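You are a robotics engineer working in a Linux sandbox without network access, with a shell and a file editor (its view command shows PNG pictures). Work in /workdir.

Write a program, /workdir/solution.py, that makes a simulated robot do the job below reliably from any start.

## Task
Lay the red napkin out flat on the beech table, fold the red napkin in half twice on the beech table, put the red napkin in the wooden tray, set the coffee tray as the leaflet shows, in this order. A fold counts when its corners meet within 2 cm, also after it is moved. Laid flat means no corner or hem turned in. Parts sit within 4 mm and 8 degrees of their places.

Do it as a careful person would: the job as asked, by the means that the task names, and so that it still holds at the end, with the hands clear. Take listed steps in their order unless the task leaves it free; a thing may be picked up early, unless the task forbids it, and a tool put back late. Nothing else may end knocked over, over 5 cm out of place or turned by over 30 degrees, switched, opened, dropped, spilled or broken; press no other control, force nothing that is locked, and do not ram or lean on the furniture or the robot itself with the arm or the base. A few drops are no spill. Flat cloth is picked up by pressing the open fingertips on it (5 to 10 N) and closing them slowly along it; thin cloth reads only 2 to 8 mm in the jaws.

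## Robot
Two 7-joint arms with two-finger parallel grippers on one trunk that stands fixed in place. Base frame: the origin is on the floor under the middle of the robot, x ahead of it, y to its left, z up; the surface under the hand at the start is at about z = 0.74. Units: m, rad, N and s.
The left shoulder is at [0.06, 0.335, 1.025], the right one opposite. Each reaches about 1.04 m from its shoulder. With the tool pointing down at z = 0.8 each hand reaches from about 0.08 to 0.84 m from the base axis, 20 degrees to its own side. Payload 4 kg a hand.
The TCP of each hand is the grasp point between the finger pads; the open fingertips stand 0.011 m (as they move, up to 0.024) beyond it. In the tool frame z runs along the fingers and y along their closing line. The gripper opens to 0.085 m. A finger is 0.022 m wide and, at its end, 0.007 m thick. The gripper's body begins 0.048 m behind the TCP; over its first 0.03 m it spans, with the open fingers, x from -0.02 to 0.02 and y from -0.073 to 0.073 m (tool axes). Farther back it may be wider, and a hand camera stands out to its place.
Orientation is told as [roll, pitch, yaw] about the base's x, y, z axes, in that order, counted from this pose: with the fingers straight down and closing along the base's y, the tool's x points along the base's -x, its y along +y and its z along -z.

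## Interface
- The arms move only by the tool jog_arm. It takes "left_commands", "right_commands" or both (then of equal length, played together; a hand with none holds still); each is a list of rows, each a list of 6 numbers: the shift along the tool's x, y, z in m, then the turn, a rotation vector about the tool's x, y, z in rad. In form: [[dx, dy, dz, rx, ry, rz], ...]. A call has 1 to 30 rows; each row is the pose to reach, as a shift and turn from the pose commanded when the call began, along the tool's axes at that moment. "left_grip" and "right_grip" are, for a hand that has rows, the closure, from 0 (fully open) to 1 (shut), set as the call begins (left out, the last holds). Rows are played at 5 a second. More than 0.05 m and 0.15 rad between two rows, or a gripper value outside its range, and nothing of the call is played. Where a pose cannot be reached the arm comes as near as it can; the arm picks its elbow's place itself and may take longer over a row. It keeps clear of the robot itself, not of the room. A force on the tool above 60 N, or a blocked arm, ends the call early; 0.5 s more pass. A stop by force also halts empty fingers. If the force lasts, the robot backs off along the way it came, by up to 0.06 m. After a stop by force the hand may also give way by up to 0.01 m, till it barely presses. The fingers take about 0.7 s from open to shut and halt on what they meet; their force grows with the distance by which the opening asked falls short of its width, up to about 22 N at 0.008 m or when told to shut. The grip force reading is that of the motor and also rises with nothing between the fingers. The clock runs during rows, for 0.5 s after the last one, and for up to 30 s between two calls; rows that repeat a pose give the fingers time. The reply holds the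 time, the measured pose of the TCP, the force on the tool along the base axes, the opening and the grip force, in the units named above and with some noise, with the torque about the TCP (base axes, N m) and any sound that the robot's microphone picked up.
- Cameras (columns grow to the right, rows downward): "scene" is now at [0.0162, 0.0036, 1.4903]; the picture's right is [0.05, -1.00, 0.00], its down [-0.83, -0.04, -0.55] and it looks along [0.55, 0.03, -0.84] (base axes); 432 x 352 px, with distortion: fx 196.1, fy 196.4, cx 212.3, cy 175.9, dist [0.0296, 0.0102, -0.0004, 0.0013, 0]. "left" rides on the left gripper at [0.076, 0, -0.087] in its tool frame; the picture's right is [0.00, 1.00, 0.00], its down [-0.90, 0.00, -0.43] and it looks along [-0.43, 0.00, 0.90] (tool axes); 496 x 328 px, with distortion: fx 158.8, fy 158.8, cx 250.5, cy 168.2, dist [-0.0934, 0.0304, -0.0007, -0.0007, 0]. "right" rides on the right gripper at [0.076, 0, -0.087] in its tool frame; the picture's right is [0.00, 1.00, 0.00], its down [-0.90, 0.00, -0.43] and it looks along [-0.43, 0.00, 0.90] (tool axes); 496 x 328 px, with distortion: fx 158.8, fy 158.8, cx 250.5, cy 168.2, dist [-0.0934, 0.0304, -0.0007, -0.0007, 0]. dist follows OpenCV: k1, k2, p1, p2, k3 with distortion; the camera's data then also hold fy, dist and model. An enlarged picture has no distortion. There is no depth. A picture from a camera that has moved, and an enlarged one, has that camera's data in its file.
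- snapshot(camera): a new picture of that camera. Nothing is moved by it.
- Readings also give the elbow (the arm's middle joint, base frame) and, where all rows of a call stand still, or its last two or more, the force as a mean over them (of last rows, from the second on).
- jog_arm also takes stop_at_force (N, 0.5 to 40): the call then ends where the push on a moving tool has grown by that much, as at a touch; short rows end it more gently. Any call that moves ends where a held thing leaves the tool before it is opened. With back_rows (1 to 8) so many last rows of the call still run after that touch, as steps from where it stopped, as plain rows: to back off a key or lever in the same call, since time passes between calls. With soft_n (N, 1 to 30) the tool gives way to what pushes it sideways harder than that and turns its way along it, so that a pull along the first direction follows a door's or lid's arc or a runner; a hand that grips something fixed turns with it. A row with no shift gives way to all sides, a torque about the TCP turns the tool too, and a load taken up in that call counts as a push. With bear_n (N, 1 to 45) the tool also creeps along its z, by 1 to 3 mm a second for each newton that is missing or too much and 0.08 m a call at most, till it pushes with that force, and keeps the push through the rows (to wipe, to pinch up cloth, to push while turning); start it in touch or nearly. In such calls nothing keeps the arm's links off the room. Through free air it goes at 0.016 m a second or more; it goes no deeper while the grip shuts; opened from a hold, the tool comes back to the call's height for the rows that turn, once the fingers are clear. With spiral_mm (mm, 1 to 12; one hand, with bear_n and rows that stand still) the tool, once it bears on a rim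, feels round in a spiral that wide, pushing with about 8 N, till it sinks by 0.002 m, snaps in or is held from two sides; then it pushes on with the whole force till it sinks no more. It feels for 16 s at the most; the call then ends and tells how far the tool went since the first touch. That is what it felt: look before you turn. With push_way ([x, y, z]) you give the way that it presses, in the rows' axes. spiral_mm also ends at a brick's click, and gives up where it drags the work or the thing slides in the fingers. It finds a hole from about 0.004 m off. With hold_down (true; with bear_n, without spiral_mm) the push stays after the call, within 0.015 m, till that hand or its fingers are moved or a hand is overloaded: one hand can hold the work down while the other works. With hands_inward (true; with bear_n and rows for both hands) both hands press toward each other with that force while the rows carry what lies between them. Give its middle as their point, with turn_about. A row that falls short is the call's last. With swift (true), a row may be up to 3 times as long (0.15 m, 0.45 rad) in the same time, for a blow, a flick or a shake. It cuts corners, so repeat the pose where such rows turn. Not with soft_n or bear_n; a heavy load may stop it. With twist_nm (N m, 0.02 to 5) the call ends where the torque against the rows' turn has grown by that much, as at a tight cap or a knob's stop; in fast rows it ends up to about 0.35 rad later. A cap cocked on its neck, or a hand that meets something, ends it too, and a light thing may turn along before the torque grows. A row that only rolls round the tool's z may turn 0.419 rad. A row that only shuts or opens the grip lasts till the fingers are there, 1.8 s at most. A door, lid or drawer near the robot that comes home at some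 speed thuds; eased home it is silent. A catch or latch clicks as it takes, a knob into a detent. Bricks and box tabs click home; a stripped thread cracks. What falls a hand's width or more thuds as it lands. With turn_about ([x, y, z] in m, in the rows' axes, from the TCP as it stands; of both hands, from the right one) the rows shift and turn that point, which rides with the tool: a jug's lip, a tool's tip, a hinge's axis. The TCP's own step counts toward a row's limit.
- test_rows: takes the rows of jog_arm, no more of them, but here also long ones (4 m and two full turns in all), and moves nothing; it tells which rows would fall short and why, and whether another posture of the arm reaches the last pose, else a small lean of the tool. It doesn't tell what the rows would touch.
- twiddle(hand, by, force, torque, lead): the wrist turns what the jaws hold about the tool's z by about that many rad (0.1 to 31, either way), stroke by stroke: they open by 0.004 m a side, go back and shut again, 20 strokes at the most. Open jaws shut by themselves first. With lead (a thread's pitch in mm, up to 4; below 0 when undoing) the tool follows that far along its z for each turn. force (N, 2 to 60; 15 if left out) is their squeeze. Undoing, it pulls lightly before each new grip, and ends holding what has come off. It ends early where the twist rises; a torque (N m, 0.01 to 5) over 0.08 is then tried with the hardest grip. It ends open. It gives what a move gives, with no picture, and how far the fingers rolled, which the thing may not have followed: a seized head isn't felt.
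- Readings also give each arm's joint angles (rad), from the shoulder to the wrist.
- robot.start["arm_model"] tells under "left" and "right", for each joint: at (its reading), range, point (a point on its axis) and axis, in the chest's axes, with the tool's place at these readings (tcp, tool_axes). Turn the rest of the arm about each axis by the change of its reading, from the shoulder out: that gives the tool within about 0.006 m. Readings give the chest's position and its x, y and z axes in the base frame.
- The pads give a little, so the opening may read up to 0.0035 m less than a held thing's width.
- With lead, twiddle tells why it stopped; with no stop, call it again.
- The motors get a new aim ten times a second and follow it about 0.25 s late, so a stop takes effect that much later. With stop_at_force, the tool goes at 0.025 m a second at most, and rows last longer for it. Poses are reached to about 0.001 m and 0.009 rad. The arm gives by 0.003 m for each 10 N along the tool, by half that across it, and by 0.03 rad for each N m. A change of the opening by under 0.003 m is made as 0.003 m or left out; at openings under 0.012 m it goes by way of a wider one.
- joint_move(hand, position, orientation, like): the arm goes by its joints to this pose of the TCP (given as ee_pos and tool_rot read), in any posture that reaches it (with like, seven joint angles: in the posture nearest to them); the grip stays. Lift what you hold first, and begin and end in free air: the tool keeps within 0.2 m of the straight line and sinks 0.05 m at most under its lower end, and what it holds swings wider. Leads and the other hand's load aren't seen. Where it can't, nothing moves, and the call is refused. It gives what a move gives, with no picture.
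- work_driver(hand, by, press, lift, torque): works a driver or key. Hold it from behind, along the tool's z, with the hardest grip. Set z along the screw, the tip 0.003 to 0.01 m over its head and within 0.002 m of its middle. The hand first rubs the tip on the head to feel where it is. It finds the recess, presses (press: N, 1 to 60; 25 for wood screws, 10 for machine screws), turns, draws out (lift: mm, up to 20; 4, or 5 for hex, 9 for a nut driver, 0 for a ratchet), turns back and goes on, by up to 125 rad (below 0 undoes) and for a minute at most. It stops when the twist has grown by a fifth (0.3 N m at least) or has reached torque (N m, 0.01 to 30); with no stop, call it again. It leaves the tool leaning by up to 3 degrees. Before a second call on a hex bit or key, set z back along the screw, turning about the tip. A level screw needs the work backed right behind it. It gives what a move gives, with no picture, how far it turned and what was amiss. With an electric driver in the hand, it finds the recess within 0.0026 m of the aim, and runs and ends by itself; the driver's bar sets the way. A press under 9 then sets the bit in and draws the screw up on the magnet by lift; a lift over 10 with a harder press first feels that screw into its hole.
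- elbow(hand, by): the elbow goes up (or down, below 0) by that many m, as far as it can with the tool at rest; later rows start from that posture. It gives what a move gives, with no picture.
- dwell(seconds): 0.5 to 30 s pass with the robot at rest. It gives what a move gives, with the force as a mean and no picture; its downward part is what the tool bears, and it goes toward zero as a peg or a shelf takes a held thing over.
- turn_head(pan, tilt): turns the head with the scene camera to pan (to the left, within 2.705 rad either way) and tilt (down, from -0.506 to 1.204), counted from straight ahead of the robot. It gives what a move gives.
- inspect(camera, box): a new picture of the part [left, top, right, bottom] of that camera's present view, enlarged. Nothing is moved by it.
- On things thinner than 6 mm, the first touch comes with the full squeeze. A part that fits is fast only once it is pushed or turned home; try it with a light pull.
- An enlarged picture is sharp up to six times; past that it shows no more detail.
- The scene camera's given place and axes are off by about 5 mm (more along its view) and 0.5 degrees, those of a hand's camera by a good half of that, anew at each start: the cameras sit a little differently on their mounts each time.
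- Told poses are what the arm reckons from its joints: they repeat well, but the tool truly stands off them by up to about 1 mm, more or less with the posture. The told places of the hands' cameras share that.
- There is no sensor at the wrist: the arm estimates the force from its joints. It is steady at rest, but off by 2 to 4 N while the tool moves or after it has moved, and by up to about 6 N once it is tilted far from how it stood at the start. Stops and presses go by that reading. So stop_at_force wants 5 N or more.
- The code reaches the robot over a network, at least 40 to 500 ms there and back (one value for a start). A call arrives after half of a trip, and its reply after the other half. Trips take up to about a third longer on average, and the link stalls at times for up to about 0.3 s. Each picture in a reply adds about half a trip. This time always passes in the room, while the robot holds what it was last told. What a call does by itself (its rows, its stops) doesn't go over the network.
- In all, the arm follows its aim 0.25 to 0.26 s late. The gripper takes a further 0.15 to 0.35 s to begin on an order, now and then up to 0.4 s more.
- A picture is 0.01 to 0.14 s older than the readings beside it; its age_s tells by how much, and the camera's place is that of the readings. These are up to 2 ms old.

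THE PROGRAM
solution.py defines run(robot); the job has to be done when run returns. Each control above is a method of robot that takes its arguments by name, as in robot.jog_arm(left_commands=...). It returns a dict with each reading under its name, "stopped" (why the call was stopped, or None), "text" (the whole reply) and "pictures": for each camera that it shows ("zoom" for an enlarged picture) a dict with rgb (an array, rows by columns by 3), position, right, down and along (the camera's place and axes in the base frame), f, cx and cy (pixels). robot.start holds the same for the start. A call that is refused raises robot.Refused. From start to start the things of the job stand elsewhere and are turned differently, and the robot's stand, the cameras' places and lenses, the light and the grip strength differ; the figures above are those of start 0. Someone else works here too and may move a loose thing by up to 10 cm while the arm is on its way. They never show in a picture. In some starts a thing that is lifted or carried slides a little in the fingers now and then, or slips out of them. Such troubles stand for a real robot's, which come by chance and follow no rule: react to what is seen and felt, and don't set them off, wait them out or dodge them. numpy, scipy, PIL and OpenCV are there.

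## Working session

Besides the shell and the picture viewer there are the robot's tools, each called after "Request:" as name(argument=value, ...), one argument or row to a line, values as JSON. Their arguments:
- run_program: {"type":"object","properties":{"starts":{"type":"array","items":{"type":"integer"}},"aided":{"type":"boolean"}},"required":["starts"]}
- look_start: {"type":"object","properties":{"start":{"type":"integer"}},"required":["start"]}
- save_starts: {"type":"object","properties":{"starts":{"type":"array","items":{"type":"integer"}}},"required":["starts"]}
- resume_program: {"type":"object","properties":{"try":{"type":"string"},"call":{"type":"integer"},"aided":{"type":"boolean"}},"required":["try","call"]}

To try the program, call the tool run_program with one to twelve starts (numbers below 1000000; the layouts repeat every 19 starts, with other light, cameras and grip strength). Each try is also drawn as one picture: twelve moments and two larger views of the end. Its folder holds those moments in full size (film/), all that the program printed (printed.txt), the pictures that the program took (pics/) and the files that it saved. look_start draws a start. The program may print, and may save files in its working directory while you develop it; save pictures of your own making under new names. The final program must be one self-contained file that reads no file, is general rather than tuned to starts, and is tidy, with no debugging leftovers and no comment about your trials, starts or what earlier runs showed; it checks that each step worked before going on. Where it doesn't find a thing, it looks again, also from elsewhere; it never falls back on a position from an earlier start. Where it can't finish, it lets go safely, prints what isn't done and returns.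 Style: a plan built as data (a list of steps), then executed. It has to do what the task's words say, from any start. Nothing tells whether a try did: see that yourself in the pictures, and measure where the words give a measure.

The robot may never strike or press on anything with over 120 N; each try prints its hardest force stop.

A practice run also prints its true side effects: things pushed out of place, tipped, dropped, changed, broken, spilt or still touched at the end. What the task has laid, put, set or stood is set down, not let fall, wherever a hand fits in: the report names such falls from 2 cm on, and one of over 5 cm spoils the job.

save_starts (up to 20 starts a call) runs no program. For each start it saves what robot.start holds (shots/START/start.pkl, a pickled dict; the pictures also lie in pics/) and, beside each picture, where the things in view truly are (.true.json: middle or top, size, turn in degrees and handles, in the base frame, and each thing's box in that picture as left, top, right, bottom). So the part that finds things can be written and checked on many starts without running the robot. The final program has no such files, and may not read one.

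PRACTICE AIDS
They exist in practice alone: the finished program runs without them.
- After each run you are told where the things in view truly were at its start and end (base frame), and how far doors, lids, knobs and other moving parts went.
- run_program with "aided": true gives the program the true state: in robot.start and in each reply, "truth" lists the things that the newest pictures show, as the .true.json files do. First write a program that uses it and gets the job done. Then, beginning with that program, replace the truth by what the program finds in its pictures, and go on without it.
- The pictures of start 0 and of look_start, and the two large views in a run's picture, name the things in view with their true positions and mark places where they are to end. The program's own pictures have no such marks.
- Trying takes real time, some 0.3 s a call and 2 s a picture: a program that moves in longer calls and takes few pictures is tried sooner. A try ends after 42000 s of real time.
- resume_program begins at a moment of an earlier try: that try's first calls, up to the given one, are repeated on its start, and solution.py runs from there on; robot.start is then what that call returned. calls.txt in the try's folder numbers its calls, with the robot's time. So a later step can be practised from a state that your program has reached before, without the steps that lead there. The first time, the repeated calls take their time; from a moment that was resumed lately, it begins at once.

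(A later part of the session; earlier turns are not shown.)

View /tmp/m0.png

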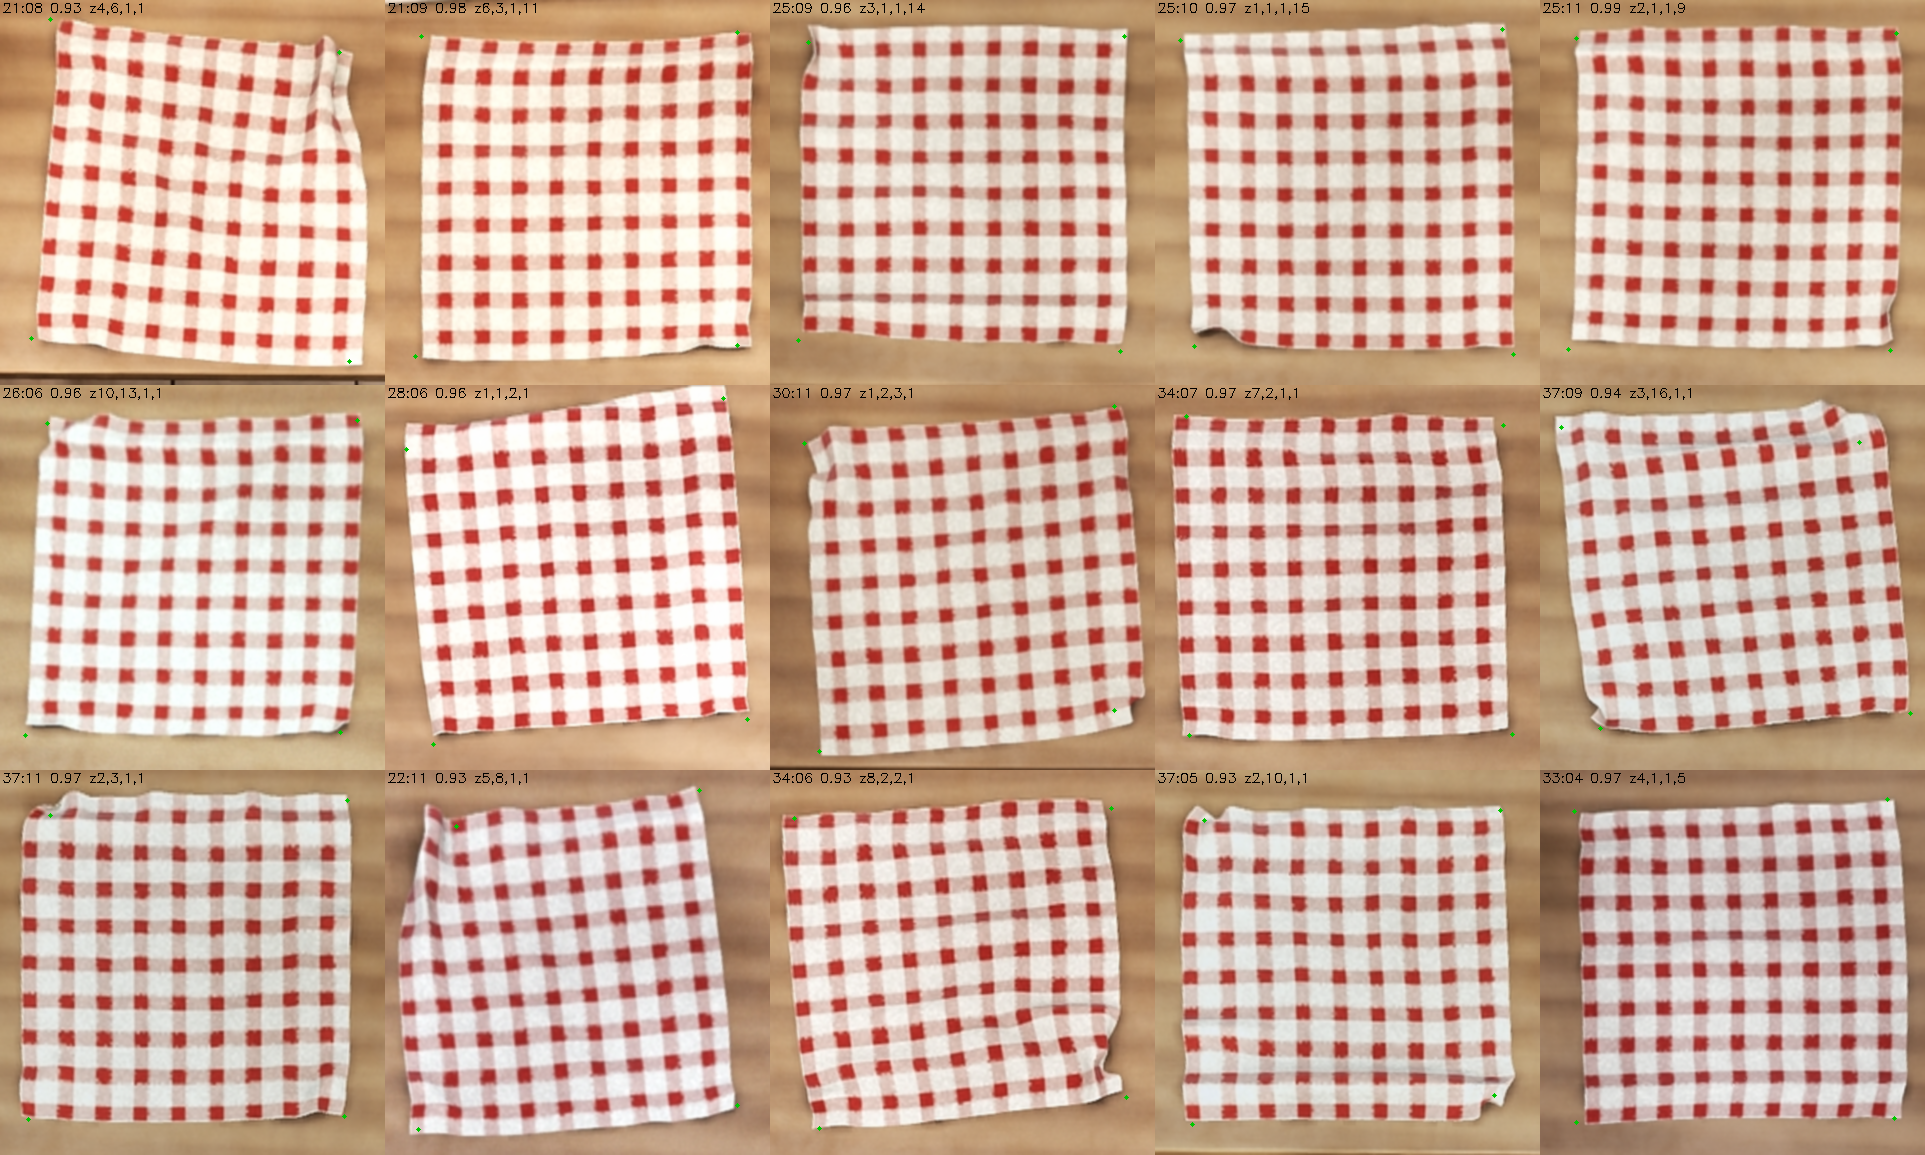

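```bash
cd /workdir; cat src/10_core.py src/20_room.py
```

```text
"""Flatten, fold and put away the napkin, then set the coffee tray as its leaflet shows."""
import copy
import itertools
import re

import cv2
import numpy as np
from scipy import ndimage
from scipy.optimize import least_squares
from scipy.spatial.transform import Rotation

HANDS = ("left", "right")
SIDE = {"left": 1.0, "right": -1.0}
TABLE_Z = 0.74
FULL_GAP = 0.085
WRIST_BACK = 0.31        # from the TCP to the wrist's bend
WRIST_NEAREST = 0.262    # the elbow folds no further than this wrist-to-shoulder distance
WRIST_FARTHEST = 0.69
POSTURE = {"left": [-0.04, 0.6, -0.75, 1.34, 0.4, 1.36, 2.44],
           "right": [-0.34, 0.58, -1.0, 1.48, 0.49, 1.35, 2.44]}
FINGERS_DOWN = np.diag([-1.0, 1.0, -1.0])
# An open finger's end and its inner edge as the hand's camera sees them: from, to, and the way off the finger.
FINGER_EDGES = [((0.011, 0.0437, 0.008), (0.011, 0.0477, 0.008), (0, 0, 1)),
                ((-0.011, 0.0427, -0.014), (-0.011, 0.0427, 0.004), (0, -1, 0))]


class StepFailed(Exception):
    """A step that could not be brought off."""


# ---------------------------------------------------------------- geometry

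def unit(angle):
    return np.array([np.cos(angle), np.sin(angle)])


def heading(v):
    return float(np.arctan2(v[1], v[0]))


def length(v):
    return np.linalg.norm(v, axis=-1)


def direction(v):
    return np.asarray(v, float) / length(v)


def turned(v, angle):
    c, s = np.cos(angle), np.sin(angle)
    return np.asarray(v, float) @ np.array([[c, s], [-s, c]])


def wrap(angle, period=2 * np.pi):
    return (angle + period / 2) % period - period / 2


def at_height(xy, z):
    xy = np.asarray(xy, float)
    return np.concatenate([xy, np.broadcast_to(z, xy.shape[:-1])[..., None]], axis=-1)


def pose(xy, z, yaw, pitch=0.0, roll=0.0):
    """A tool pose. The yaw is not wrapped: it also tells which way the wrist is wound."""
    return np.array([xy[0], xy[1], z, roll, pitch, yaw], float)


def axes_of(tool):
    """The tool's x, y and z axes, as a matrix's columns."""
    (cr, cp, cy), (sr, sp, sy) = np.cos(tool[3:]).tolist(), np.sin(tool[3:]).tolist()
    return np.array([[-cy * cp, cy * sp * sr - sy * cr, -cy * sp * cr - sy * sr],
                     [-sy * cp, sy * sp * sr + cy * cr, cy * sr - sy * sp * cr],
                     [sp, cp * sr, -cp * cr]])


def pose_from(position, axes, near_yaw):
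    angles = Rotation.from_matrix(axes @ FINGERS_DOWN).as_euler("xyz")
    return np.array([*position, *angles[:2], near_yaw + wrap(angles[2] - near_yaw)])


def shifted(tool, dz=0.0, xy=(0.0, 0.0)):
    return tool + np.array([xy[0], xy[1], dz, 0, 0, 0])


def fingertip(gap):
    """How far the fingertips stand beyond the TCP at this opening."""
    return float(np.interp(gap, [0, 0.03, 0.05, 0.07, FULL_GAP], [0.0245, 0.0235, 0.0215, 0.0165, 0.011]))


def wrist_of(tool):
    return tool[:3] - WRIST_BACK * axes_of(tool)[:, 2]


def wrist_reach(hand, tool):
    """Distance from the shoulder to the wrist."""
    return float(length(wrist_of(tool) - [0.06, 0.335 * SIDE[hand], 1.025]))


def middle_yaw(hand, xy):
    """The tool's yaw that leaves the last joint most room, with the wrist over this place."""
    bearing = np.arctan2(SIDE[hand] * xy[1] - 0.335, xy[0] - 0.06)
    return SIDE[hand] * (2.75 + max(1.1 * bearing, -0.9))


def yaw_allowed(hand, tool):
    """Whether the last joint stays clear of its ends."""
    return abs(tool[5] - middle_yaw(hand, wrist_of(tool))) < 2.45 + 0.5 * abs(tool[3])


def beyond_reach(hand, tool):
    reach = wrist_reach(hand, tool)
    return max(WRIST_NEAREST - reach, reach - WRIST_FARTHEST, 0.0)


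def leaned_into_reach(hand, tool):
    """The pose, pitched about the jaws' closing line as little as the arm's reach asks for."""
    if not beyond_reach(hand, tool):
        return tool.copy()
    options = [tool + np.array([0, 0, 0, 0, lean, 0]) for lean in sorted(np.linspace(-0.3, 0.3, 21), key=abs)]
    return min(options, key=lambda option: beyond_reach(hand, option))


def lattice(moves, reach):
    """All sums of the moves, each taken from -reach to reach times."""
    counts = np.indices([2 * reach + 1] * len(moves)).reshape(len(moves), -1).T - reach
    return counts @ moves


# ---------------------------------------------------------------- pictures

class Picture:
    """A camera picture and its projection."""

    def __init__(self, data):
        self.rgb = data["rgb"]
        self.position = np.array(data["position"], float)
        self.axes = np.array([data["right"], data["down"], data["along"]], float)
        self.focal = np.array([data["f"], data.get("fy", data["f"])], float)
        self.centre = np.array([data["cx"], data["cy"]], float)
        self.dist = data.get("dist")

    def corrected(self, error):
        """The picture with its camera shifted and turned by this much, along the camera's own axes."""
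        picture = copy.copy(self)
        picture.position = self.position + error[:3] @ self.axes
        picture.axes = Rotation.from_rotvec(error[3:]).as_matrix().T @ self.axes
        return picture

    def project(self, points):
        local = (np.asarray(points, float) - self.position) @ self.axes.T
        depth = np.maximum(local[..., 2], 1e-3)
        x, y = local[..., 0] / depth, local[..., 1] / depth
        if self.dist is not None:
            k1, k2, p1, p2, k3 = self.dist
            r = x * x + y * y
            gain = 1 + r * (k1 + r * (k2 + r * k3))
            x, y = (x * gain + 2 * p1 * x * y + p2 * (r + 2 * x * x),
                    y * gain + p1 * (r + 2 * y * y) + 2 * p2 * x * y)
        return np.stack([x, y], axis=-1) * self.focal + self.centre

    def holds(self, pixels):
        rows, columns = self.rgb.shape[:2]
        return np.all((pixels >= 0) & (pixels <= [columns - 1, rows - 1]), axis=-1)


def sample(image, pixels):
    """The image, interpolated at an array of (column, row) places."""
    flat = np.asarray(pixels, np.float32).reshape(-1, 2)
    grid = np.concatenate([flat, np.zeros((-len(flat) % 1024, 2), np.float32)]).reshape(-1, 1024, 2)
    values = cv2.remap(image, grid, None, cv2.INTER_LINEAR, borderMode=cv2.BORDER_REPLICATE)
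    return values.reshape(-1, *image.shape[2:])[:len(flat)].reshape(np.shape(pixels)[:-1] + image.shape[2:])


class TopView:
    """A picture redrawn as a map of a level plane: x runs up it and y to its left."""

    def __init__(self, picture, low, high, step=0.001, z=TABLE_Z + 0.002):
        self.high, self.step = np.array(high, float), step
        rows, columns = np.round((self.high - low) / step).astype(int)
        self.xy = self.place(np.stack(np.meshgrid(np.arange(columns), np.arange(rows)), axis=-1))
        pixels = picture.project(at_height(self.xy, z))
        self.seen = picture.holds(pixels)
        self.rgb = cv2.GaussianBlur(sample(picture.rgb, pixels).astype(np.float32), (0, 0), 0.7) + 4
        self.red = np.log(self.rgb[..., 0] / self.rgb[..., 1])
        self.yellow = np.log(self.rgb[..., 1] / self.rgb[..., 2])

    def place(self, pixels):
        return self.high - np.asarray(pixels, float)[..., ::-1] * self.step

    def pixel(self, xy):
        return ((self.high - xy) / self.step)[..., ::-1]

    def at(self, image, xy):
        return sample(image.astype(np.float32), self.pixel(xy))


def correlation(a, b):
    a, b = np.ravel(a) - np.mean(a), np.ravel(b) - np.mean(b)
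    return float(a @ b / (length(a) * length(b) + 1e-9))


# ---------------------------------------------------------------- the robot

class Rig:
    """The arms and cameras, worked by absolute poses in the base frame."""

    def __init__(self, robot):
        self.robot = robot
        self.reply = robot.start
        self.aim = {hand: pose((0, 0), 0, 0) for hand in HANDS}
        self.resync()
        self.lens = {}
        self.camera_error = {name: np.zeros(6) for name in (*HANDS, "scene")}

    def resync(self):
        for hand in HANDS:
            angles = self.reply[hand + "_joint angles"]
            bearing = np.arctan2(SIDE[hand] * self.reply[hand + "_ee_pos"][1] - 0.335,
                                 self.reply[hand + "_ee_pos"][0] - 0.06)
            self.aim[hand][5] = SIDE[hand] * (2.9 + 1.1 * bearing - angles[6])
            self.aim[hand] = self.measured(hand)

    def measured(self, hand):
        tool = np.array(list(self.reply[hand + "_ee_pos"]) + list(self.reply[hand + "_tool_rot"]), float)
        tool[5] = self.aim[hand][5] + wrap(tool[5] - self.aim[hand][5])
        return tool

    def gap(self, hand):
        return self.reply[hand + "_finger_gap"]

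    def force(self, hand):
        return np.array(self.reply[hand + "_contact_force"])

    def move(self, paths, gaps=None, speed=0.22, spin=0.7, rest=0, go_on=False, **options):
        """Lead each hand through its waypoints, in step with the other. Tells whether all rows ran.

        With go_on, the move is carried on if a held thing leaves a hand on the way.
        """
        paths = {hand: np.atleast_2d(path) for hand, path in paths.items()}
        rows = {hand: [self.aim[hand]] for hand in paths}
        for leg in range(len(next(iter(paths.values())))):
            steps = {hand: paths[hand][leg] - rows[hand][-1] for hand in paths}
            seconds = max(max(length(d[:3]) / speed, length(d[3:]) / spin) for d in steps.values())
            count = max(1, int(np.ceil(5 * seconds - 1e-6)))
            for hand in paths:
                rows[hand] += [rows[hand][-1] + steps[hand] * (i + 1) / count for i in range(count)]
        rows = {hand: np.array(r[1:] + r[-1:] * rest) for hand, r in rows.items()}
        if speed > 0.24 or spin > 0.72:
            options["swift"] = True
        while len(next(iter(rows.values()))):
            count = min(self._rows_that_fit(hand, r) for hand, r in rows.items())
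            if not self._play({hand: r[:count] for hand, r in rows.items()}, gaps or {}, options):
                lost = re.search(r"row (\d+).*left the tool", self.reply["stopped"] or "")
                if not (lost and go_on):
                    return False
                left_over = {hand: r[min(int(lost[1]), len(r) - 1):] for hand, r in rows.items()}
                return self.move(left_over, None, speed, spin, go_on=True, **options)
            rows, gaps = {hand: r[count:] for hand, r in rows.items()}, None
        return True

    def _rows_that_fit(self, hand, rows):
        too_far = np.flatnonzero(length(rows[:30, 3:] - self.aim[hand][3:]) > 3.0)
        return too_far[0] if len(too_far) else min(30, len(rows))

    def _play(self, rows, gaps, options):
        call = dict(options)
        for hand, tools in rows.items():
            origin, frame = self.aim[hand][:3], axes_of(self.aim[hand])
            call[hand + "_commands"] = [
                [*map(float, (tool[:3] - origin) @ frame),
                 *map(float, Rotation.from_matrix(frame.T @ axes_of(tool)).as_rotvec())] for tool in tools]
            if hand in gaps:
                call[hand + "_grip"] = float(np.clip(1 - gaps[hand] / FULL_GAP, 0, 1))
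        self.reply = self.robot.jog_arm(**call)
        cut_short = bool(self.reply["stopped"]) or "out of reach" in self.reply["text"]
        for hand, tools in rows.items():
            self.aim[hand] = tools[-1].copy()
            off = self.measured(hand) - self.aim[hand]
            if cut_short or "bear_n" in options or length(off[:3]) > 0.004 or length(off[3:]) > 0.03:
                self.aim[hand] = self.measured(hand)
        return not cut_short

    def dash(self, paths, gaps=None):
        """A quick move of empty hands through free air."""
        return self.move(paths, gaps, speed=0.5, spin=2.0, rest=1, go_on=True)

    def stay(self, hands, gap=None, rows=1, **options):
        """Stand still, to work the fingers or to press."""
        gaps = None if gap is None else dict.fromkeys(hands, gap)
        return self.move({hand: self.aim[hand] for hand in hands}, gaps, rest=rows - 1, **options)

    def wound_up(self, hand):
        """Whether the arm has strayed into a posture that leaves its joints little room."""
        angles = self.reply[hand + "_joint angles"]
        return angles[1] < 0 or angles[5] < 0 or np.abs(angles)[[0, 2, 4]].max() > 2.2

    def repose(self, hand, tool):
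        """Go by the joints into the arm's usual posture."""
        self.reply = self.robot.joint_move(hand=hand, position=[float(v) for v in tool[:3]],
                                           orientation=[float(wrap(v)) for v in tool[3:]], like=POSTURE[hand])
        self.resync()

    def snapshot(self, camera):
        picture = Picture(self.robot.snapshot(camera=camera)["pictures"][camera]).corrected(self.camera_error[camera])
        self.lens[camera] = picture, self._mount(camera)
        return picture

    def _mount(self, camera):
        tool = self.measured(camera) if camera in HANDS else np.zeros(6)
        return tool[:3], axes_of(tool)

    def enlarge(self, camera, points):
        """An enlarged picture that holds these points."""
        if camera not in self.lens:
            self.snapshot(camera)
        lens, (origin_then, axes_then) = self.lens[camera]
        origin, axes = self._mount(camera)
        pixels = lens.project(origin_then + (points - origin) @ axes @ axes_then.T)
        size = np.array(lens.rgb.shape[1::-1])
        low = np.clip(np.floor(pixels.min(axis=0)) - 2, 0, size - 20)
        high = np.clip(np.ceil(pixels.max(axis=0)) + 2, low + 20, size)
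        reply = self.robot.inspect(camera=camera, box=[int(v) for v in (*low, *high)])
        return Picture(reply["pictures"]["zoom"]).corrected(self.camera_error[camera])

    def gauge_by_fingers(self, hand):
        """Learn how a hand's camera sits on its mount from where it shows the open fingers' edges."""
        picture, tool = self.snapshot(hand), self.measured(hand)
        red = np.log(cv2.GaussianBlur(picture.rgb[..., 0].astype(np.float32), (0, 0), 0.6) + 40)
        edges = [(np.linspace(first, last, 6) * (1, side, 1), 0.0008 * np.array(outward) * (1, side, 1))
                 for first, last, outward in FINGER_EDGES for side in (1, -1)]
        inner, outer = (tool[:3] + np.concatenate([points + sense * outward for points, outward in edges]) @ axes_of(tool).T
                        for sense in (-1, 1))
        error = np.zeros(3)
        for step, reach in ((0.001, 12), (0.00025, 4)):
            errors = error + lattice(np.eye(3) * step, reach)
            dark, light = (sample(red, picture.project(points - (errors @ picture.axes)[:, None]))
                           for points in (inner, outer))
            scores = np.sqrt(np.maximum(light - dark, 0)).mean(axis=1)
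            error = errors[np.argmax(scores)]
        if scores.max() > 0.5 and length(error[:2]) < 0.008:
            self.camera_error[hand][:3] += error

    def level_head(self):
        self.reply = self.robot.turn_head(pan=0.0, tilt=1.0)


# ---------------------------------------------------------------- seeing the table

class Box:
    """A rectangle on the table. Its yaw is the heading of its first side."""

    def __init__(self, centre, yaw, size):
        self.centre, self.yaw, self.size = np.array(centre, float), float(yaw), np.array(size, float)

    def place(self, local):
        return self.centre + turned(local, self.yaw)

    def local(self, xy):
        return turned(xy - self.centre, -self.yaw)

    def corners(self):
        return self.place(self.size / 2 * [(1, 1), (-1, 1), (-1, -1), (1, -1)])

    def outside_by(self, xy):
        return np.max(np.abs(self.local(xy)) - self.size / 2, axis=-1)


def best_box(view, feature, size, yaws, front_only=False):
    """The rectangle of this size in which the feature most exceeds that of its surround, and by how much."""
    reach = int((length(size) / 2 + 0.03) / view.step)
    offsets = -np.moveaxis(np.mgrid[-reach:reach + 1, -reach:reach + 1], 0, -1) * view.step
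    found = []
    for yaw in yaws:
        shape = Box((0, 0), yaw, size)
        outside = shape.outside_by(offsets)
        inner = np.clip(0.5 - outside / view.step, 0, 1) * (1 + 2 * (outside > -0.02))
        outer = np.clip(0.5 + outside / view.step, 0, 1) * (outside < 0.02)
        if front_only:
            outer *= shape.local(offsets)[..., 1] < 0
        kernel = inner / inner.sum() - outer / outer.sum()
        response = cv2.filter2D(feature.astype(np.float32), -1, kernel.astype(np.float32),
                                borderType=cv2.BORDER_CONSTANT)
        _, score, _, pixel = cv2.minMaxLoc(response)
        found.append((score, Box(view.place(pixel), yaw, size)))
    return max(found, key=lambda option: option[0])


def first_fall(places, profile, by):
    """The first of the places at which the profile has dropped by so much within three steps."""
    return float(places[3 + np.argmax(np.append(profile[:-4] - profile[3:-1], np.inf) > by)])


def tones(view, wood):
    """How much redder, yellower and lighter than the bare wood each place is."""
    return [channel - np.median(channel[wood & view.seen])
            for channel in (view.red, view.yellow, np.log(view.rgb[..., 1]))]


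# For each thing: the size and the height of its outline, and its colour as a function of the tones.
OUTLINES = {
    "crockery tray": ((0.27, 0.19), 0.006, lambda red, yellow, light: (-red - 0.2) / 0.15 * (light < 0.3)),
    "wooden tray": ((0.245, 0.245), 0.018,
                    lambda red, yellow, light: (red - 0.3 * np.clip(light, -0.5, 0.5) - 0.04) / 0.2 * (yellow > -0.05)),
    "leaflet": ((0.42, 0.02), 0.005, lambda red, yellow, light: (-yellow - 0.08) / 0.1 * np.clip(light / 0.2, 0, 1)),
    "coffee tray": ((0.25, 0.15), 0.007,
                    lambda red, yellow, light: np.maximum((yellow - 0.03) / 0.2, (light - 0.3) / 0.15)),
}


class Room:
    """Where the table's edges, the three trays and the leaflet are."""

    def __init__(self, picture):
        low, high = (0.1, -0.8), (0.9, 0.72)
        view = TopView(picture, low, high, 0.004, TABLE_Z)
        x, y = view.xy[..., 0], view.xy[..., 1]
        middle = (x > 0.28) & (x < 0.62) & (np.abs(y) < 0.55)
        _, yellow, light = tones(view, middle)
        near, aside = x[:, 0] < 0.33, y[0] > 0.4
        self.front = first_fall(x[near, 0], np.median(light[near][:, np.abs(y[0]) < 0.5], axis=1), 0.22) + 0.006
        tint = np.median(yellow[(x[:, 0] > 0.4) & (x[:, 0] < 0.9)][:, aside], axis=0)
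        self.left = first_fall(y[0, aside][::-1], tint[::-1], 0.12) - 0.004
        self.things = {}
        for name, (_, height, _) in OUTLINES.items():
            view = TopView(picture, low, high, 0.004, TABLE_Z + height)
            if not self._find(name, view, middle, np.radians(np.arange(-134, -45, 2))):
                raise StepFailed(f"the {name} is not to be seen")

    def _find(self, name, view, wood, yaws):
        size, _, colour = OUTLINES[name]
        free = view.seen & self.on_table(view.xy, -0.02) & (self.clearance(view.xy, but=name) > -0.005)
        if name == "leaflet":
            free &= (view.xy[..., 0] > self.front + 0.2) & (np.abs(view.xy[..., 1]) < 0.5)
        elif "leaflet" in self.things:
            free &= view.xy[..., 0] < self.back(view.xy[..., 1])
        feature = np.clip(colour(*tones(view, wood)), 0, 1) * free
        score, box = best_box(view, feature, np.array(size), yaws, front_only=name == "leaflet")
        if score > 0.25:
            self.things[name] = Box(box.place((0, 0.09)), box.yaw, (0.42, 0.2)) if name == "leaflet" else box
        return score > 0.25

    def find_again(self, name, picture):
        """Bring a tray's place up to date from a nearer picture. Tells whether it shows there."""
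        box = self.things[name]
        view = TopView(picture, box.centre - 0.3, box.centre + 0.3, 0.0025, TABLE_Z + OUTLINES[name][1])
        wood = self.on_table(view.xy) & (self.clearance(view.xy) > 0.01)
        return self._find(name, view, wood, box.yaw + np.radians(np.arange(-30, 31, 1.5)))

    def shift(self, offset):
        self.front, self.left = self.front + offset[0], self.left + offset[1]
        for box in self.things.values():
            box.centre += offset

    def on_table(self, xy, margin=0.0):
        return (xy[..., 0] > self.front + margin) & (xy[..., 1] < self.left - margin)

    def clearance(self, xy, but=None):
        """How far these points are from the trays and the leaflet."""
        return np.min([np.ones(np.shape(xy)[:-1])]
                      + [box.outside_by(xy) for name, box in self.things.items() if name != but], axis=0)

    def free_sides(self):
        """The least and the greatest y of the free strip between the trays."""
        return (max(self.things[name].corners()[:, 1].max() for name in ("coffee tray", "crockery tray")),
                self.things["wooden tray"].corners()[:, 1].min())

    def back(self, y):
        """The x of the leaflet's foot line at this y."""
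        leaflet = self.things["leaflet"]
        foot = leaflet.place((0, -0.1))
        return foot[0] + (y - foot[1]) / np.tan(leaflet.yaw)
```

```bash
cd /workdir; cat src/30_clothvis.py src/35_job.py src/40_handling.py
```

```text
# ---------------------------------------------------------------- seeing the napkin

NAPKIN = 0.295
CHECK_PERIOD = 0.03425
STRIPE_WIDTH = 0.0145
FIRST_STRIPE = (0.006, 0.020)   # from a hem to the middle of its first red stripe: two hems of each kind


def stripes(distance, first):
    off = np.abs(wrap(distance - first, CHECK_PERIOD))
    return np.clip((STRIPE_WIDTH / 2 - off) / 0.004 + 0.5, 0, 1)


def gingham(across, along):
    """Redness of the check pattern where these two stripe profiles cross."""
    return (0.17 * np.add.outer(across, along) + 0.34 * np.outer(across, along)).astype(np.float32)


class Corner:
    """A true corner of the napkin, lying open on the table."""

    def __init__(self, xy, legs, kinds, score, index):
        self.xy, self.legs, self.score, self.index = xy, legs, score, index
        self.parity = sum(kinds) % 2    # neighbouring corners differ in this


class Cloth:
    """The napkin's outline in a top view, with the hems and corners that its pattern confirms."""

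    def __init__(self, view, allowed):
        self.view = view
        usable = view.seen & allowed
        tint = view.yellow - 0.2 * view.red
        wood = (tint > np.percentile(tint[usable], 90) - 0.13) & usable
        wood_tint, wood_red = np.median(tint[wood]), np.median(view.red[wood])
        bright = view.rgb[..., 0] > 0.3 * np.median(view.rgb[..., 0][wood])
        checks = (view.red > wood_red + 0.4) & (tint < wood_tint - 0.1) & bright & usable
        mask = (tint < wood_tint - 0.125) & (view.red > wood_red - 0.55) & bright & usable
        mask = ndimage.binary_opening(mask | checks, np.ones((3, 3)))
        labels, count = ndimage.label(mask)
        votes = np.bincount(labels[checks], minlength=count + 1)
        votes[0] = 0
        self.found = votes.max() * view.step ** 2 > 4e-5
        if not self.found:
            return
        self.mask = ndimage.binary_fill_holes(labels == votes.argmax())
        self.area = self.mask.sum() * view.step ** 2
        self.middle = view.xy[self.mask].mean(axis=0)
        self.redness = (1 - np.exp(-view.red)).astype(np.float32)
        self._trace_outline(usable)
        self.hem = self._hem_scores() > 0.72
        self.corners = self._find_corners()

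    def _trace_outline(self, usable):
        """Outline points 1 mm apart, counterclockwise, with their inward normals."""
        contours = cv2.findContours(self.mask.astype(np.uint8), cv2.RETR_EXTERNAL, cv2.CHAIN_APPROX_NONE)[0]
        points = self.view.place(max(contours, key=len)[:, 0])
        points = ndimage.gaussian_filter1d(points, 1.0, axis=0, mode="wrap")
        if cv2.contourArea(points.astype(np.float32), True) < 0:
            points = points[::-1]
        points = np.vstack([points, points[:1]])
        run = np.concatenate([[0], np.cumsum(length(np.diff(points, axis=0)))])
        even = np.arange(0, run[-1], 0.001)
        self.outline = np.stack([np.interp(even, run, points[:, k]) for k in (0, 1)], axis=1)
        tangent = ndimage.gaussian_filter1d(self.outline, 6, axis=0, order=1, mode="wrap")
        self.normal = turned(tangent / length(tangent)[:, None], np.pi / 2)
        self.cut = self.view.at(ndimage.binary_erosion(usable, iterations=3), self.outline) < 0.5

    def _hem_scores(self):
        """For each outline point, how well the pattern beside it fits a hem rather than a fold."""
        depth, along = np.arange(2, 31) * 0.001, np.arange(-18, 19) * 0.001
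        strip = self.view.at(self.redness, self.outline[:, None] + self.normal[:, None] * depth[:, None])
        strip = np.pad(strip, ((18, 18), (0, 0)), mode="wrap")
        scores = [cv2.matchTemplate(strip, gingham(stripes(along, phase), stripes(depth, first)),
                                    cv2.TM_CCOEFF_NORMED)[:, 0]
                  for first in FIRST_STRIPE for phase in np.arange(16) * CHECK_PERIOD / 16]
        return np.where(self.cut, 0, np.max(scores, axis=0))

    def _find_corners(self):
        outline, count = self.outline, len(self.outline)
        ahead, behind = np.roll(outline, -15, axis=0) - outline, np.roll(outline, 15, axis=0) - outline
        angle = (np.arctan2(behind[:, 1], behind[:, 0]) - np.arctan2(ahead[:, 1], ahead[:, 0])) % (2 * np.pi)
        sharpest = (angle == ndimage.minimum_filter1d(angle, 21, mode="wrap")) & (angle < 2.2) & ~self.cut
        depth = np.arange(2, 36) * 0.001
        corners = []
        for index in np.flatnonzero(sharpest):
            legs = []
            for sense in (1, -1):
                points = outline[(index + sense * np.arange(4, 28)) % count]
                axis = np.linalg.svd(points - points.mean(axis=0), full_matrices=False)[2][0]
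                legs.append((points.mean(axis=0), axis * np.sign(axis @ (points[-1] - points[0]))))
            (a, u), (b, v) = legs
            if abs(u @ v) > 0.55:
                continue
            xy = a + u * np.linalg.solve(np.column_stack([u, -v]), b - a)[0]
            if length(xy - outline[index]) > 0.006:
                continue
            patch = self.view.at(self.redness, xy + depth[:, None, None] * u + depth[None, :, None] * v)
            score, kinds = max(
                (correlation(patch, gingham(stripes(depth, FIRST_STRIPE[i]), stripes(depth, FIRST_STRIPE[j]))), (i, j))
                for i in (0, 1) for j in (0, 1))
            if score > 0.72:
                corners.append(Corner(xy, (u, v), kinds, score, index))
        return corners

    def hem_runs(self):
        """Stretches of the outline that are one hem, as (first index, number of points)."""
        count = len(self.outline)
        hem = ndimage.minimum_filter1d(ndimage.maximum_filter1d(self.hem, 25, mode="wrap"), 25, mode="wrap")
        for corner in self.corners:
            hem[(corner.index + np.arange(-30, 31)) % count] = True
        bend = np.sum(np.roll(self.normal, 9, axis=0) * np.roll(self.normal, -9, axis=0), axis=1)
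        for corner in self.corners:
            bend[(corner.index + np.arange(-22, 23)) % count] = 1
        hem &= bend > 0.8
        hem[[corner.index for corner in self.corners]] = False
        starts = np.flatnonzero(hem & ~np.roll(hem, 1))
        return [(int(first), int(np.argmin(np.roll(hem, -first)))) for first in starts]

    def weave_at(self, xy):
        """The heading of the checks about these places, to within a quarter turn."""
        down, right = np.gradient(cv2.GaussianBlur(self.redness, (0, 0), 1.5))
        slope = down + 1j * right
        votes = slope ** 4 / (np.abs(slope) ** 2 + 1e-9) * ndimage.binary_erosion(self.mask, iterations=4)
        real, imaginary = (self.view.at(cv2.GaussianBlur(part, (0, 0), 12), xy) for part in (votes.real, votes.imag))
        return np.arctan2(imaginary, real) / 4

    def quadrangle(self):
        """The outline's four outermost points: far left, near left, near right and far right."""
        yaw = wrap(np.radians(cv2.minAreaRect((1000 * self.outline).astype(np.float32))[2]), np.pi / 2)
        return self.outline[np.argmax(self.outline @ unit(yaw + np.pi / 4 + np.pi / 2 * np.arange(4)), axis=0)]

    def sides(self):
        """The lengths of the quadrangle's left, near, right and far sides."""
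        corners = self.quadrangle()
        return length(np.roll(corners, -1, axis=0) - corners)

    def bulge(self):
        """How far the outline strays from the quadrangle."""
        polygon = (1000 * self.quadrangle()).astype(np.float32)
        return max(abs(cv2.pointPolygonTest(polygon, point, True)) for point in (1000 * self.outline[::4]).tolist()) / 1000

    def edge_towards(self, xy, way):
        """Where a line from this place in this direction leaves the cloth."""
        ahead, aside = turned(self.outline - xy, -heading(way)).T
        return xy + way * ahead[np.abs(aside) < max(0.01, 2 * np.abs(aside).min())].max()

    def _features(self):
        silhouette = cv2.GaussianBlur(self.mask.astype(np.float32), (0, 0), 2)
        return np.dstack([silhouette, 1.2 * self.redness, self.view.yellow]).astype(np.float32)

    def shift_to(self, other, xy):
        """How far the part about this place lies elsewhere in another picture, and how alike the two are."""
        offsets = -np.moveaxis(np.mgrid[-40:41, -40:41], 0, -1) * other.view.step
        likeness = cv2.matchTemplate(other._features(), self.view.at(self._features(), xy + offsets), cv2.TM_CCOEFF_NORMED)
        shifts = other.view.xy[40:-40, 40:-40] - xy
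        best = np.unravel_index(np.argmax(likeness - 4 * length(shifts) - (length(shifts) > 0.045)), likeness.shape)
        return shifts[best], float(likeness[best])


# ---------------------------------------------------------------- getting ready, and the wooden tray

HOVER_Z = 0.87
RIM_MIDDLE = 0.1165      # from the wooden tray's centre
STRIP_WIDTH = 0.50       # the free strip wanted for spreading the napkin


class Job:
    """The robot and what it knows of the table."""

    def __init__(self, robot):
        self.rig = Rig(robot)
        self.room = None
        self.tray_shift = np.zeros(2)    # how far the robot itself has slid the wooden tray
        self.misses = 0                  # pinches in a row that did not get the napkin
        self.chance = np.random.default_rng(0)
        self.parts = {}
        self.parts_set = []

    def park(self, right_y, left_y):
        """Raise both hands and take them to the sides of the scene camera's view."""
        rig, paths = self.rig, {}
        for hand, y in (("left", left_y), ("right", right_y)):
            tool = rig.aim[hand]
            paths[hand] = [pose(tool[:2], max(tool[2], 0.92), tool[5]), pose((0.42, y), 1.02, SIDE[hand] * np.pi / 2)]
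        rig.dash(paths)
        for hand in HANDS:
            if rig.wound_up(hand):
                rig.repose(hand, shifted(rig.aim[hand], 0.04))

    def park_left_hand(self):
        tool = self.rig.aim["left"]
        if tool[1] < 0.3 or tool[2] < 0.95:
            self.rig.dash({"left": [shifted(tool, max(0.92 - tool[2], 0)), pose((0.42, 0.40), 1.02, np.pi / 2)]})

    def park_beside_strip(self):
        right, left = self.room.free_sides()
        self.park(min(right - 0.06, -0.28), max(left + 0.06, 0.28))

    def strip_middle(self):
        """The y at which the napkin is laid out."""
        right, left = self.room.free_sides()
        return float(np.clip(0.0, right + 0.21, max(left - 0.21, right + 0.21)))


def survey(job):
    """Bring the arms into their usual posture and find the things on the table."""
    rig = job.rig
    for hand in HANDS:
        if np.abs(np.subtract(rig.reply[hand + "_joint angles"], POSTURE[hand])).max() > 1.5:
            rig.repose(hand, pose((0.45, 0.27 * SIDE[hand]), 1.05, 0.0))
    rig.level_head()
    rig.dash({"left": pose((0.42, 0.40), 1.08, np.pi / 2), "right": pose((0.42, -0.45), 1.08, -np.pi / 2)})
    for hand in HANDS:
        rig.gauge_by_fingers(hand)
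    scene = rig.snapshot("scene")
    job.room = room = Room(scene)
    from_afar = room.things["wooden tray"]
    near = look_at_wooden_tray(job)
    offset = near.centre - from_afar.centre
    if length(offset) < 0.035:
        room.things["wooden tray"] = from_afar
        room.shift(offset)
        rig.camera_error["scene"][:3] = scene.axes @ at_height(offset, 0.0)
    room.things["wooden tray"] = near


def look_at_wooden_tray(job):
    for height in (1.06, 1.11):
        job.rig.dash({"left": pose(job.room.things["wooden tray"].centre + (0, 0.06), height, np.pi / 2)})
        if job.room.find_again("wooden tray", job.rig.snapshot("left")):
            return job.room.things["wooden tray"]
    raise StepFailed("the wooden tray is not to be seen")


def slide_wooden_tray(job, shift):
    """Take the tray by the middle of its left rim and slide it, till it has been slid by this much in all."""
    rig, room = job.rig, job.room
    for _ in range(6):
        tray = room.things["wooden tray"]
        if length(shift - job.tray_shift) < 0.012:
            return
        outward = np.pi / 2 + wrap(tray.yaw, np.pi / 2)
        grip = pose(tray.centre + RIM_MIDDLE * unit(outward), 0.776, outward + np.pi / 2)
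        rig.dash({"left": shifted(grip, 0.25)}, {"left": 0.045})
        if not room.find_again("wooden tray", rig.snapshot("left")):
            look_at_wooden_tray(job)
        if length(room.things["wooden tray"].centre - tray.centre) > 0.012:
            continue
        rig.move({"left": shifted(grip, 0.03)}, rest=1)
        if rig.move({"left": grip}, speed=0.025, stop_at_force=8):
            rig.stay(["left"], gap=0.0)
            if 0.002 < rig.gap("left") < 0.02:
                rig.move({"left": shifted(grip, xy=shift - job.tray_shift)}, speed=0.15, rest=1)
                way = rig.aim["left"][:2] - grip[:2]
                job.tray_shift += way
                room.things["wooden tray"] = Box(tray.centre + way, tray.yaw, tray.size)
            rig.stay(["left"], gap=0.04)
        rig.move({"left": shifted(rig.aim["left"], 0.08)}, go_on=True)
        look_at_wooden_tray(job)
    raise StepFailed("the wooden tray would not slide")


def make_room(job):
    """Slide the wooden tray aside, as far as spreading the napkin needs."""
    room = job.room
    right, left = room.free_sides()
    way = min(STRIP_WIDTH - (left - right), room.left - 0.01 - room.things["wooden tray"].corners()[:, 1].max())
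    if way > 0.03:
        slide_wooden_tray(job, job.tray_shift + (0, way))


def return_wooden_tray(job):
    slide_wooden_tray(job, np.zeros(2))


# ---------------------------------------------------------------- handling the napkin

SHUT_TIP = fingertip(0.0)
HELD_GAP = 0.001         # the jaws read less than this when they are empty
RIDGE_INSET = 0.016      # from a hem to a pinch whose ridge runs away from that hem
RIDGE_OFFSET = 0.0255    # from a hem to a pinch whose ridge runs along that hem

# Discs that cover a hand seen from above: how far ahead of the TCP, how far aside, and the radius.
HAND_DISCS = np.array([(0, 0, 0.055), (-0.075, 0, 0.035), (0, 0.05, 0.022), (0, -0.05, 0.022)])


class Pinch:
    """A place to take the napkin by, and the heading of the ridge that the jaws raise there."""

    def __init__(self, spot, ridge, opening, lean=(0.0, 0.0)):
        self.spot, self.ridge, self.opening, self.lean = spot, ridge, opening, lean

    def tool(self, hand, height):
        """The pose with the open fingertips this high over the place."""
        z = TABLE_Z + height + fingertip(self.opening) - SHUT_TIP
        return within_reach(hand, fingertips_at(self.spot, z, self.ridge, self.lean))


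def fingertips_at(xy, z, yaw, lean=(0.0, 0.0)):
    """The pose that brings the shut fingertips here, with the hand leaning over by this vector of angles."""
    ahead, aside = turned(lean, -yaw)
    tool = pose(xy, z, yaw, ahead, -aside)
    tool[:3] -= SHUT_TIP * axes_of(tool)[:, 2]
    return tool


def within_reach(hand, tool):
    """The pose, leaned about its fingertips if the arm's reach asks for it."""
    leaned = leaned_into_reach(hand, tool)
    leaned[:3] += SHUT_TIP * (axes_of(tool)[:, 2] - axes_of(leaned)[:, 2])
    leaned[2] += 0.011 * abs(leaned[4] - tool[4])
    return leaned


def hand_discs(tool):
    return tool[:2] + turned(HAND_DISCS[:, :2], tool[5])


def awkwardness(room, hand, tool):
    """How ill a pose near the table suits an arm, and how near it comes to the leaflet."""
    x, y = hand_discs(tool).T
    return (3 * (not yaw_allowed(hand, tool)) + 60 * beyond_reach(hand, tool) + abs(tool[4])
            + 60 * max((x + HAND_DISCS[:, 2] - room.back(y)).max() - 0.015, 0))


def crowding(first, second):
    """By how much the two hands or their wrists would overlap."""
    radii = HAND_DISCS[:, 2]
    overlap = radii[:, None] + radii - length(hand_discs(first)[:, None] - hand_discs(second))
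    return max(overlap.max(), 0.125 - length(wrist_of(first) - wrist_of(second)), 0)


def see_cloth(job, picture, low, high, in_tray=False):
    room, view = job.room, TopView(picture, low, high)
    allowed = room.on_table(view.xy, 0.002) & (room.clearance(view.xy, "wooden tray" if in_tray else None) > 0.004)
    return Cloth(view, allowed & (view.xy[..., 0] < room.back(view.xy[..., 1]) - 0.006))


def look_at_napkin(job):
    """The napkin as the scene camera shows it, with the hands out of the way."""
    room = job.room
    job.park_beside_strip()
    right, left = room.free_sides()
    for margin in (0.02, 0.3):
        low = (room.front - 0.01, right - margin)
        high = (max(room.back(right), room.back(left)), left + margin)
        picture = job.rig.enlarge("scene", at_height([low, high, (low[0], high[1]), (high[0], low[1])], TABLE_Z))
        cloth = see_cloth(job, picture, low, high, in_tray=margin > 0.1)
        if cloth.found and cloth.area > 0.005:
            return cloth
    raise StepFailed("the napkin is not to be seen")


def follow(job, waypoints, **options):
    """Lead the hands through these sets of poses, also if the cloth leaves one of them on the way."""
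    return job.rig.move({hand: [tools[hand] for tools in waypoints] for hand in waypoints[0]}, go_on=True, **options)


def holding(job, hands):
    return [hand for hand in hands if job.rig.gap(hand) > HELD_GAP]


def approach(job, cloth, pinches):
    """Hover over the pinches and correct them by the hands' own cameras. Tells whether the napkin is still there."""
    rig = job.rig
    hover = {hand: pinch.tool(hand, 0.105) for hand, pinch in pinches.items()}
    rig.dash({hand: [pose(0.7 * rig.aim[hand][:2] + 0.3 * tool[:2], 0.97, tool[5]), shifted(tool, 0.03), tool]
              for hand, tool in hover.items()}, {hand: pinch.opening for hand, pinch in pinches.items()})
    for hand, pinch in pinches.items():
        if length(rig.aim[hand][:3] - hover[hand][:3]) > 0.01:
            return False
        near = see_cloth(job, rig.snapshot(hand), pinch.spot - 0.11, pinch.spot + 0.11, in_tray=True)
        shift, likeness = cloth.shift_to(near, pinch.spot) if near.found else (0.0, 0.0)
        if likeness > 0.55:
            pinch.spot = pinch.spot + shift
        elif job.misses < 2:
            return False
    return True


def slack_for(pinches):
    """How far each hand goes toward the other before closing, so that the jaws need not stretch the cloth."""
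    if len(pinches) == 1:
        return dict.fromkeys(pinches, np.zeros(2))
    line = direction(pinches["left"].spot - pinches["right"].spot)
    return {hand: -SIDE[hand] * line * pinch.opening / 2 * abs(line @ unit(pinch.ridge + np.pi / 2))
            for hand, pinch in pinches.items()}


def press_and_close(job, pinches, force):
    rig, slack = job.rig, slack_for(pinches)
    rig.move({hand: pinch.tool(hand, 0.005) for hand, pinch in pinches.items()}, speed=0.14)
    rig.move({hand: [rig.aim[hand]] * 3 + [shifted(rig.aim[hand], xy=slack[hand])] for hand in pinches},
             speed=0.04, bear_n=force)
    rig.stay(pinches, gap=0.0, rows=4, bear_n=force)


def take(job, cloth, pinches, force=7):
    """Pinch the napkin at these places. Tells whether every hand holds it; if not, none is left on it."""
    if approach(job, cloth, pinches):
        press_and_close(job, pinches, force)
        if len(holding(job, pinches)) == len(pinches):
            job.misses = 0
            return True
        let_go(job, {hand: pinch.opening for hand, pinch in pinches.items()},
               {hand: -slack for hand, slack in slack_for(pinches).items()})
    job.misses += 1
    return False


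def let_go(job, openings, sweeps):
    """Open the fingers while they rest on the cloth and sweep it, which smooths the pinched ridge out again."""
    rig = job.rig
    rig.stay(openings, rows=2, bear_n=4)
    rig.move({hand: shifted(rig.aim[hand], xy=sweeps[hand]) for hand in openings}, openings,
             speed=0.04, rest=2, go_on=True, bear_n=4)
    rig.move({hand: shifted(rig.aim[hand], 0.06) for hand in openings}, speed=0.15, go_on=True)
```

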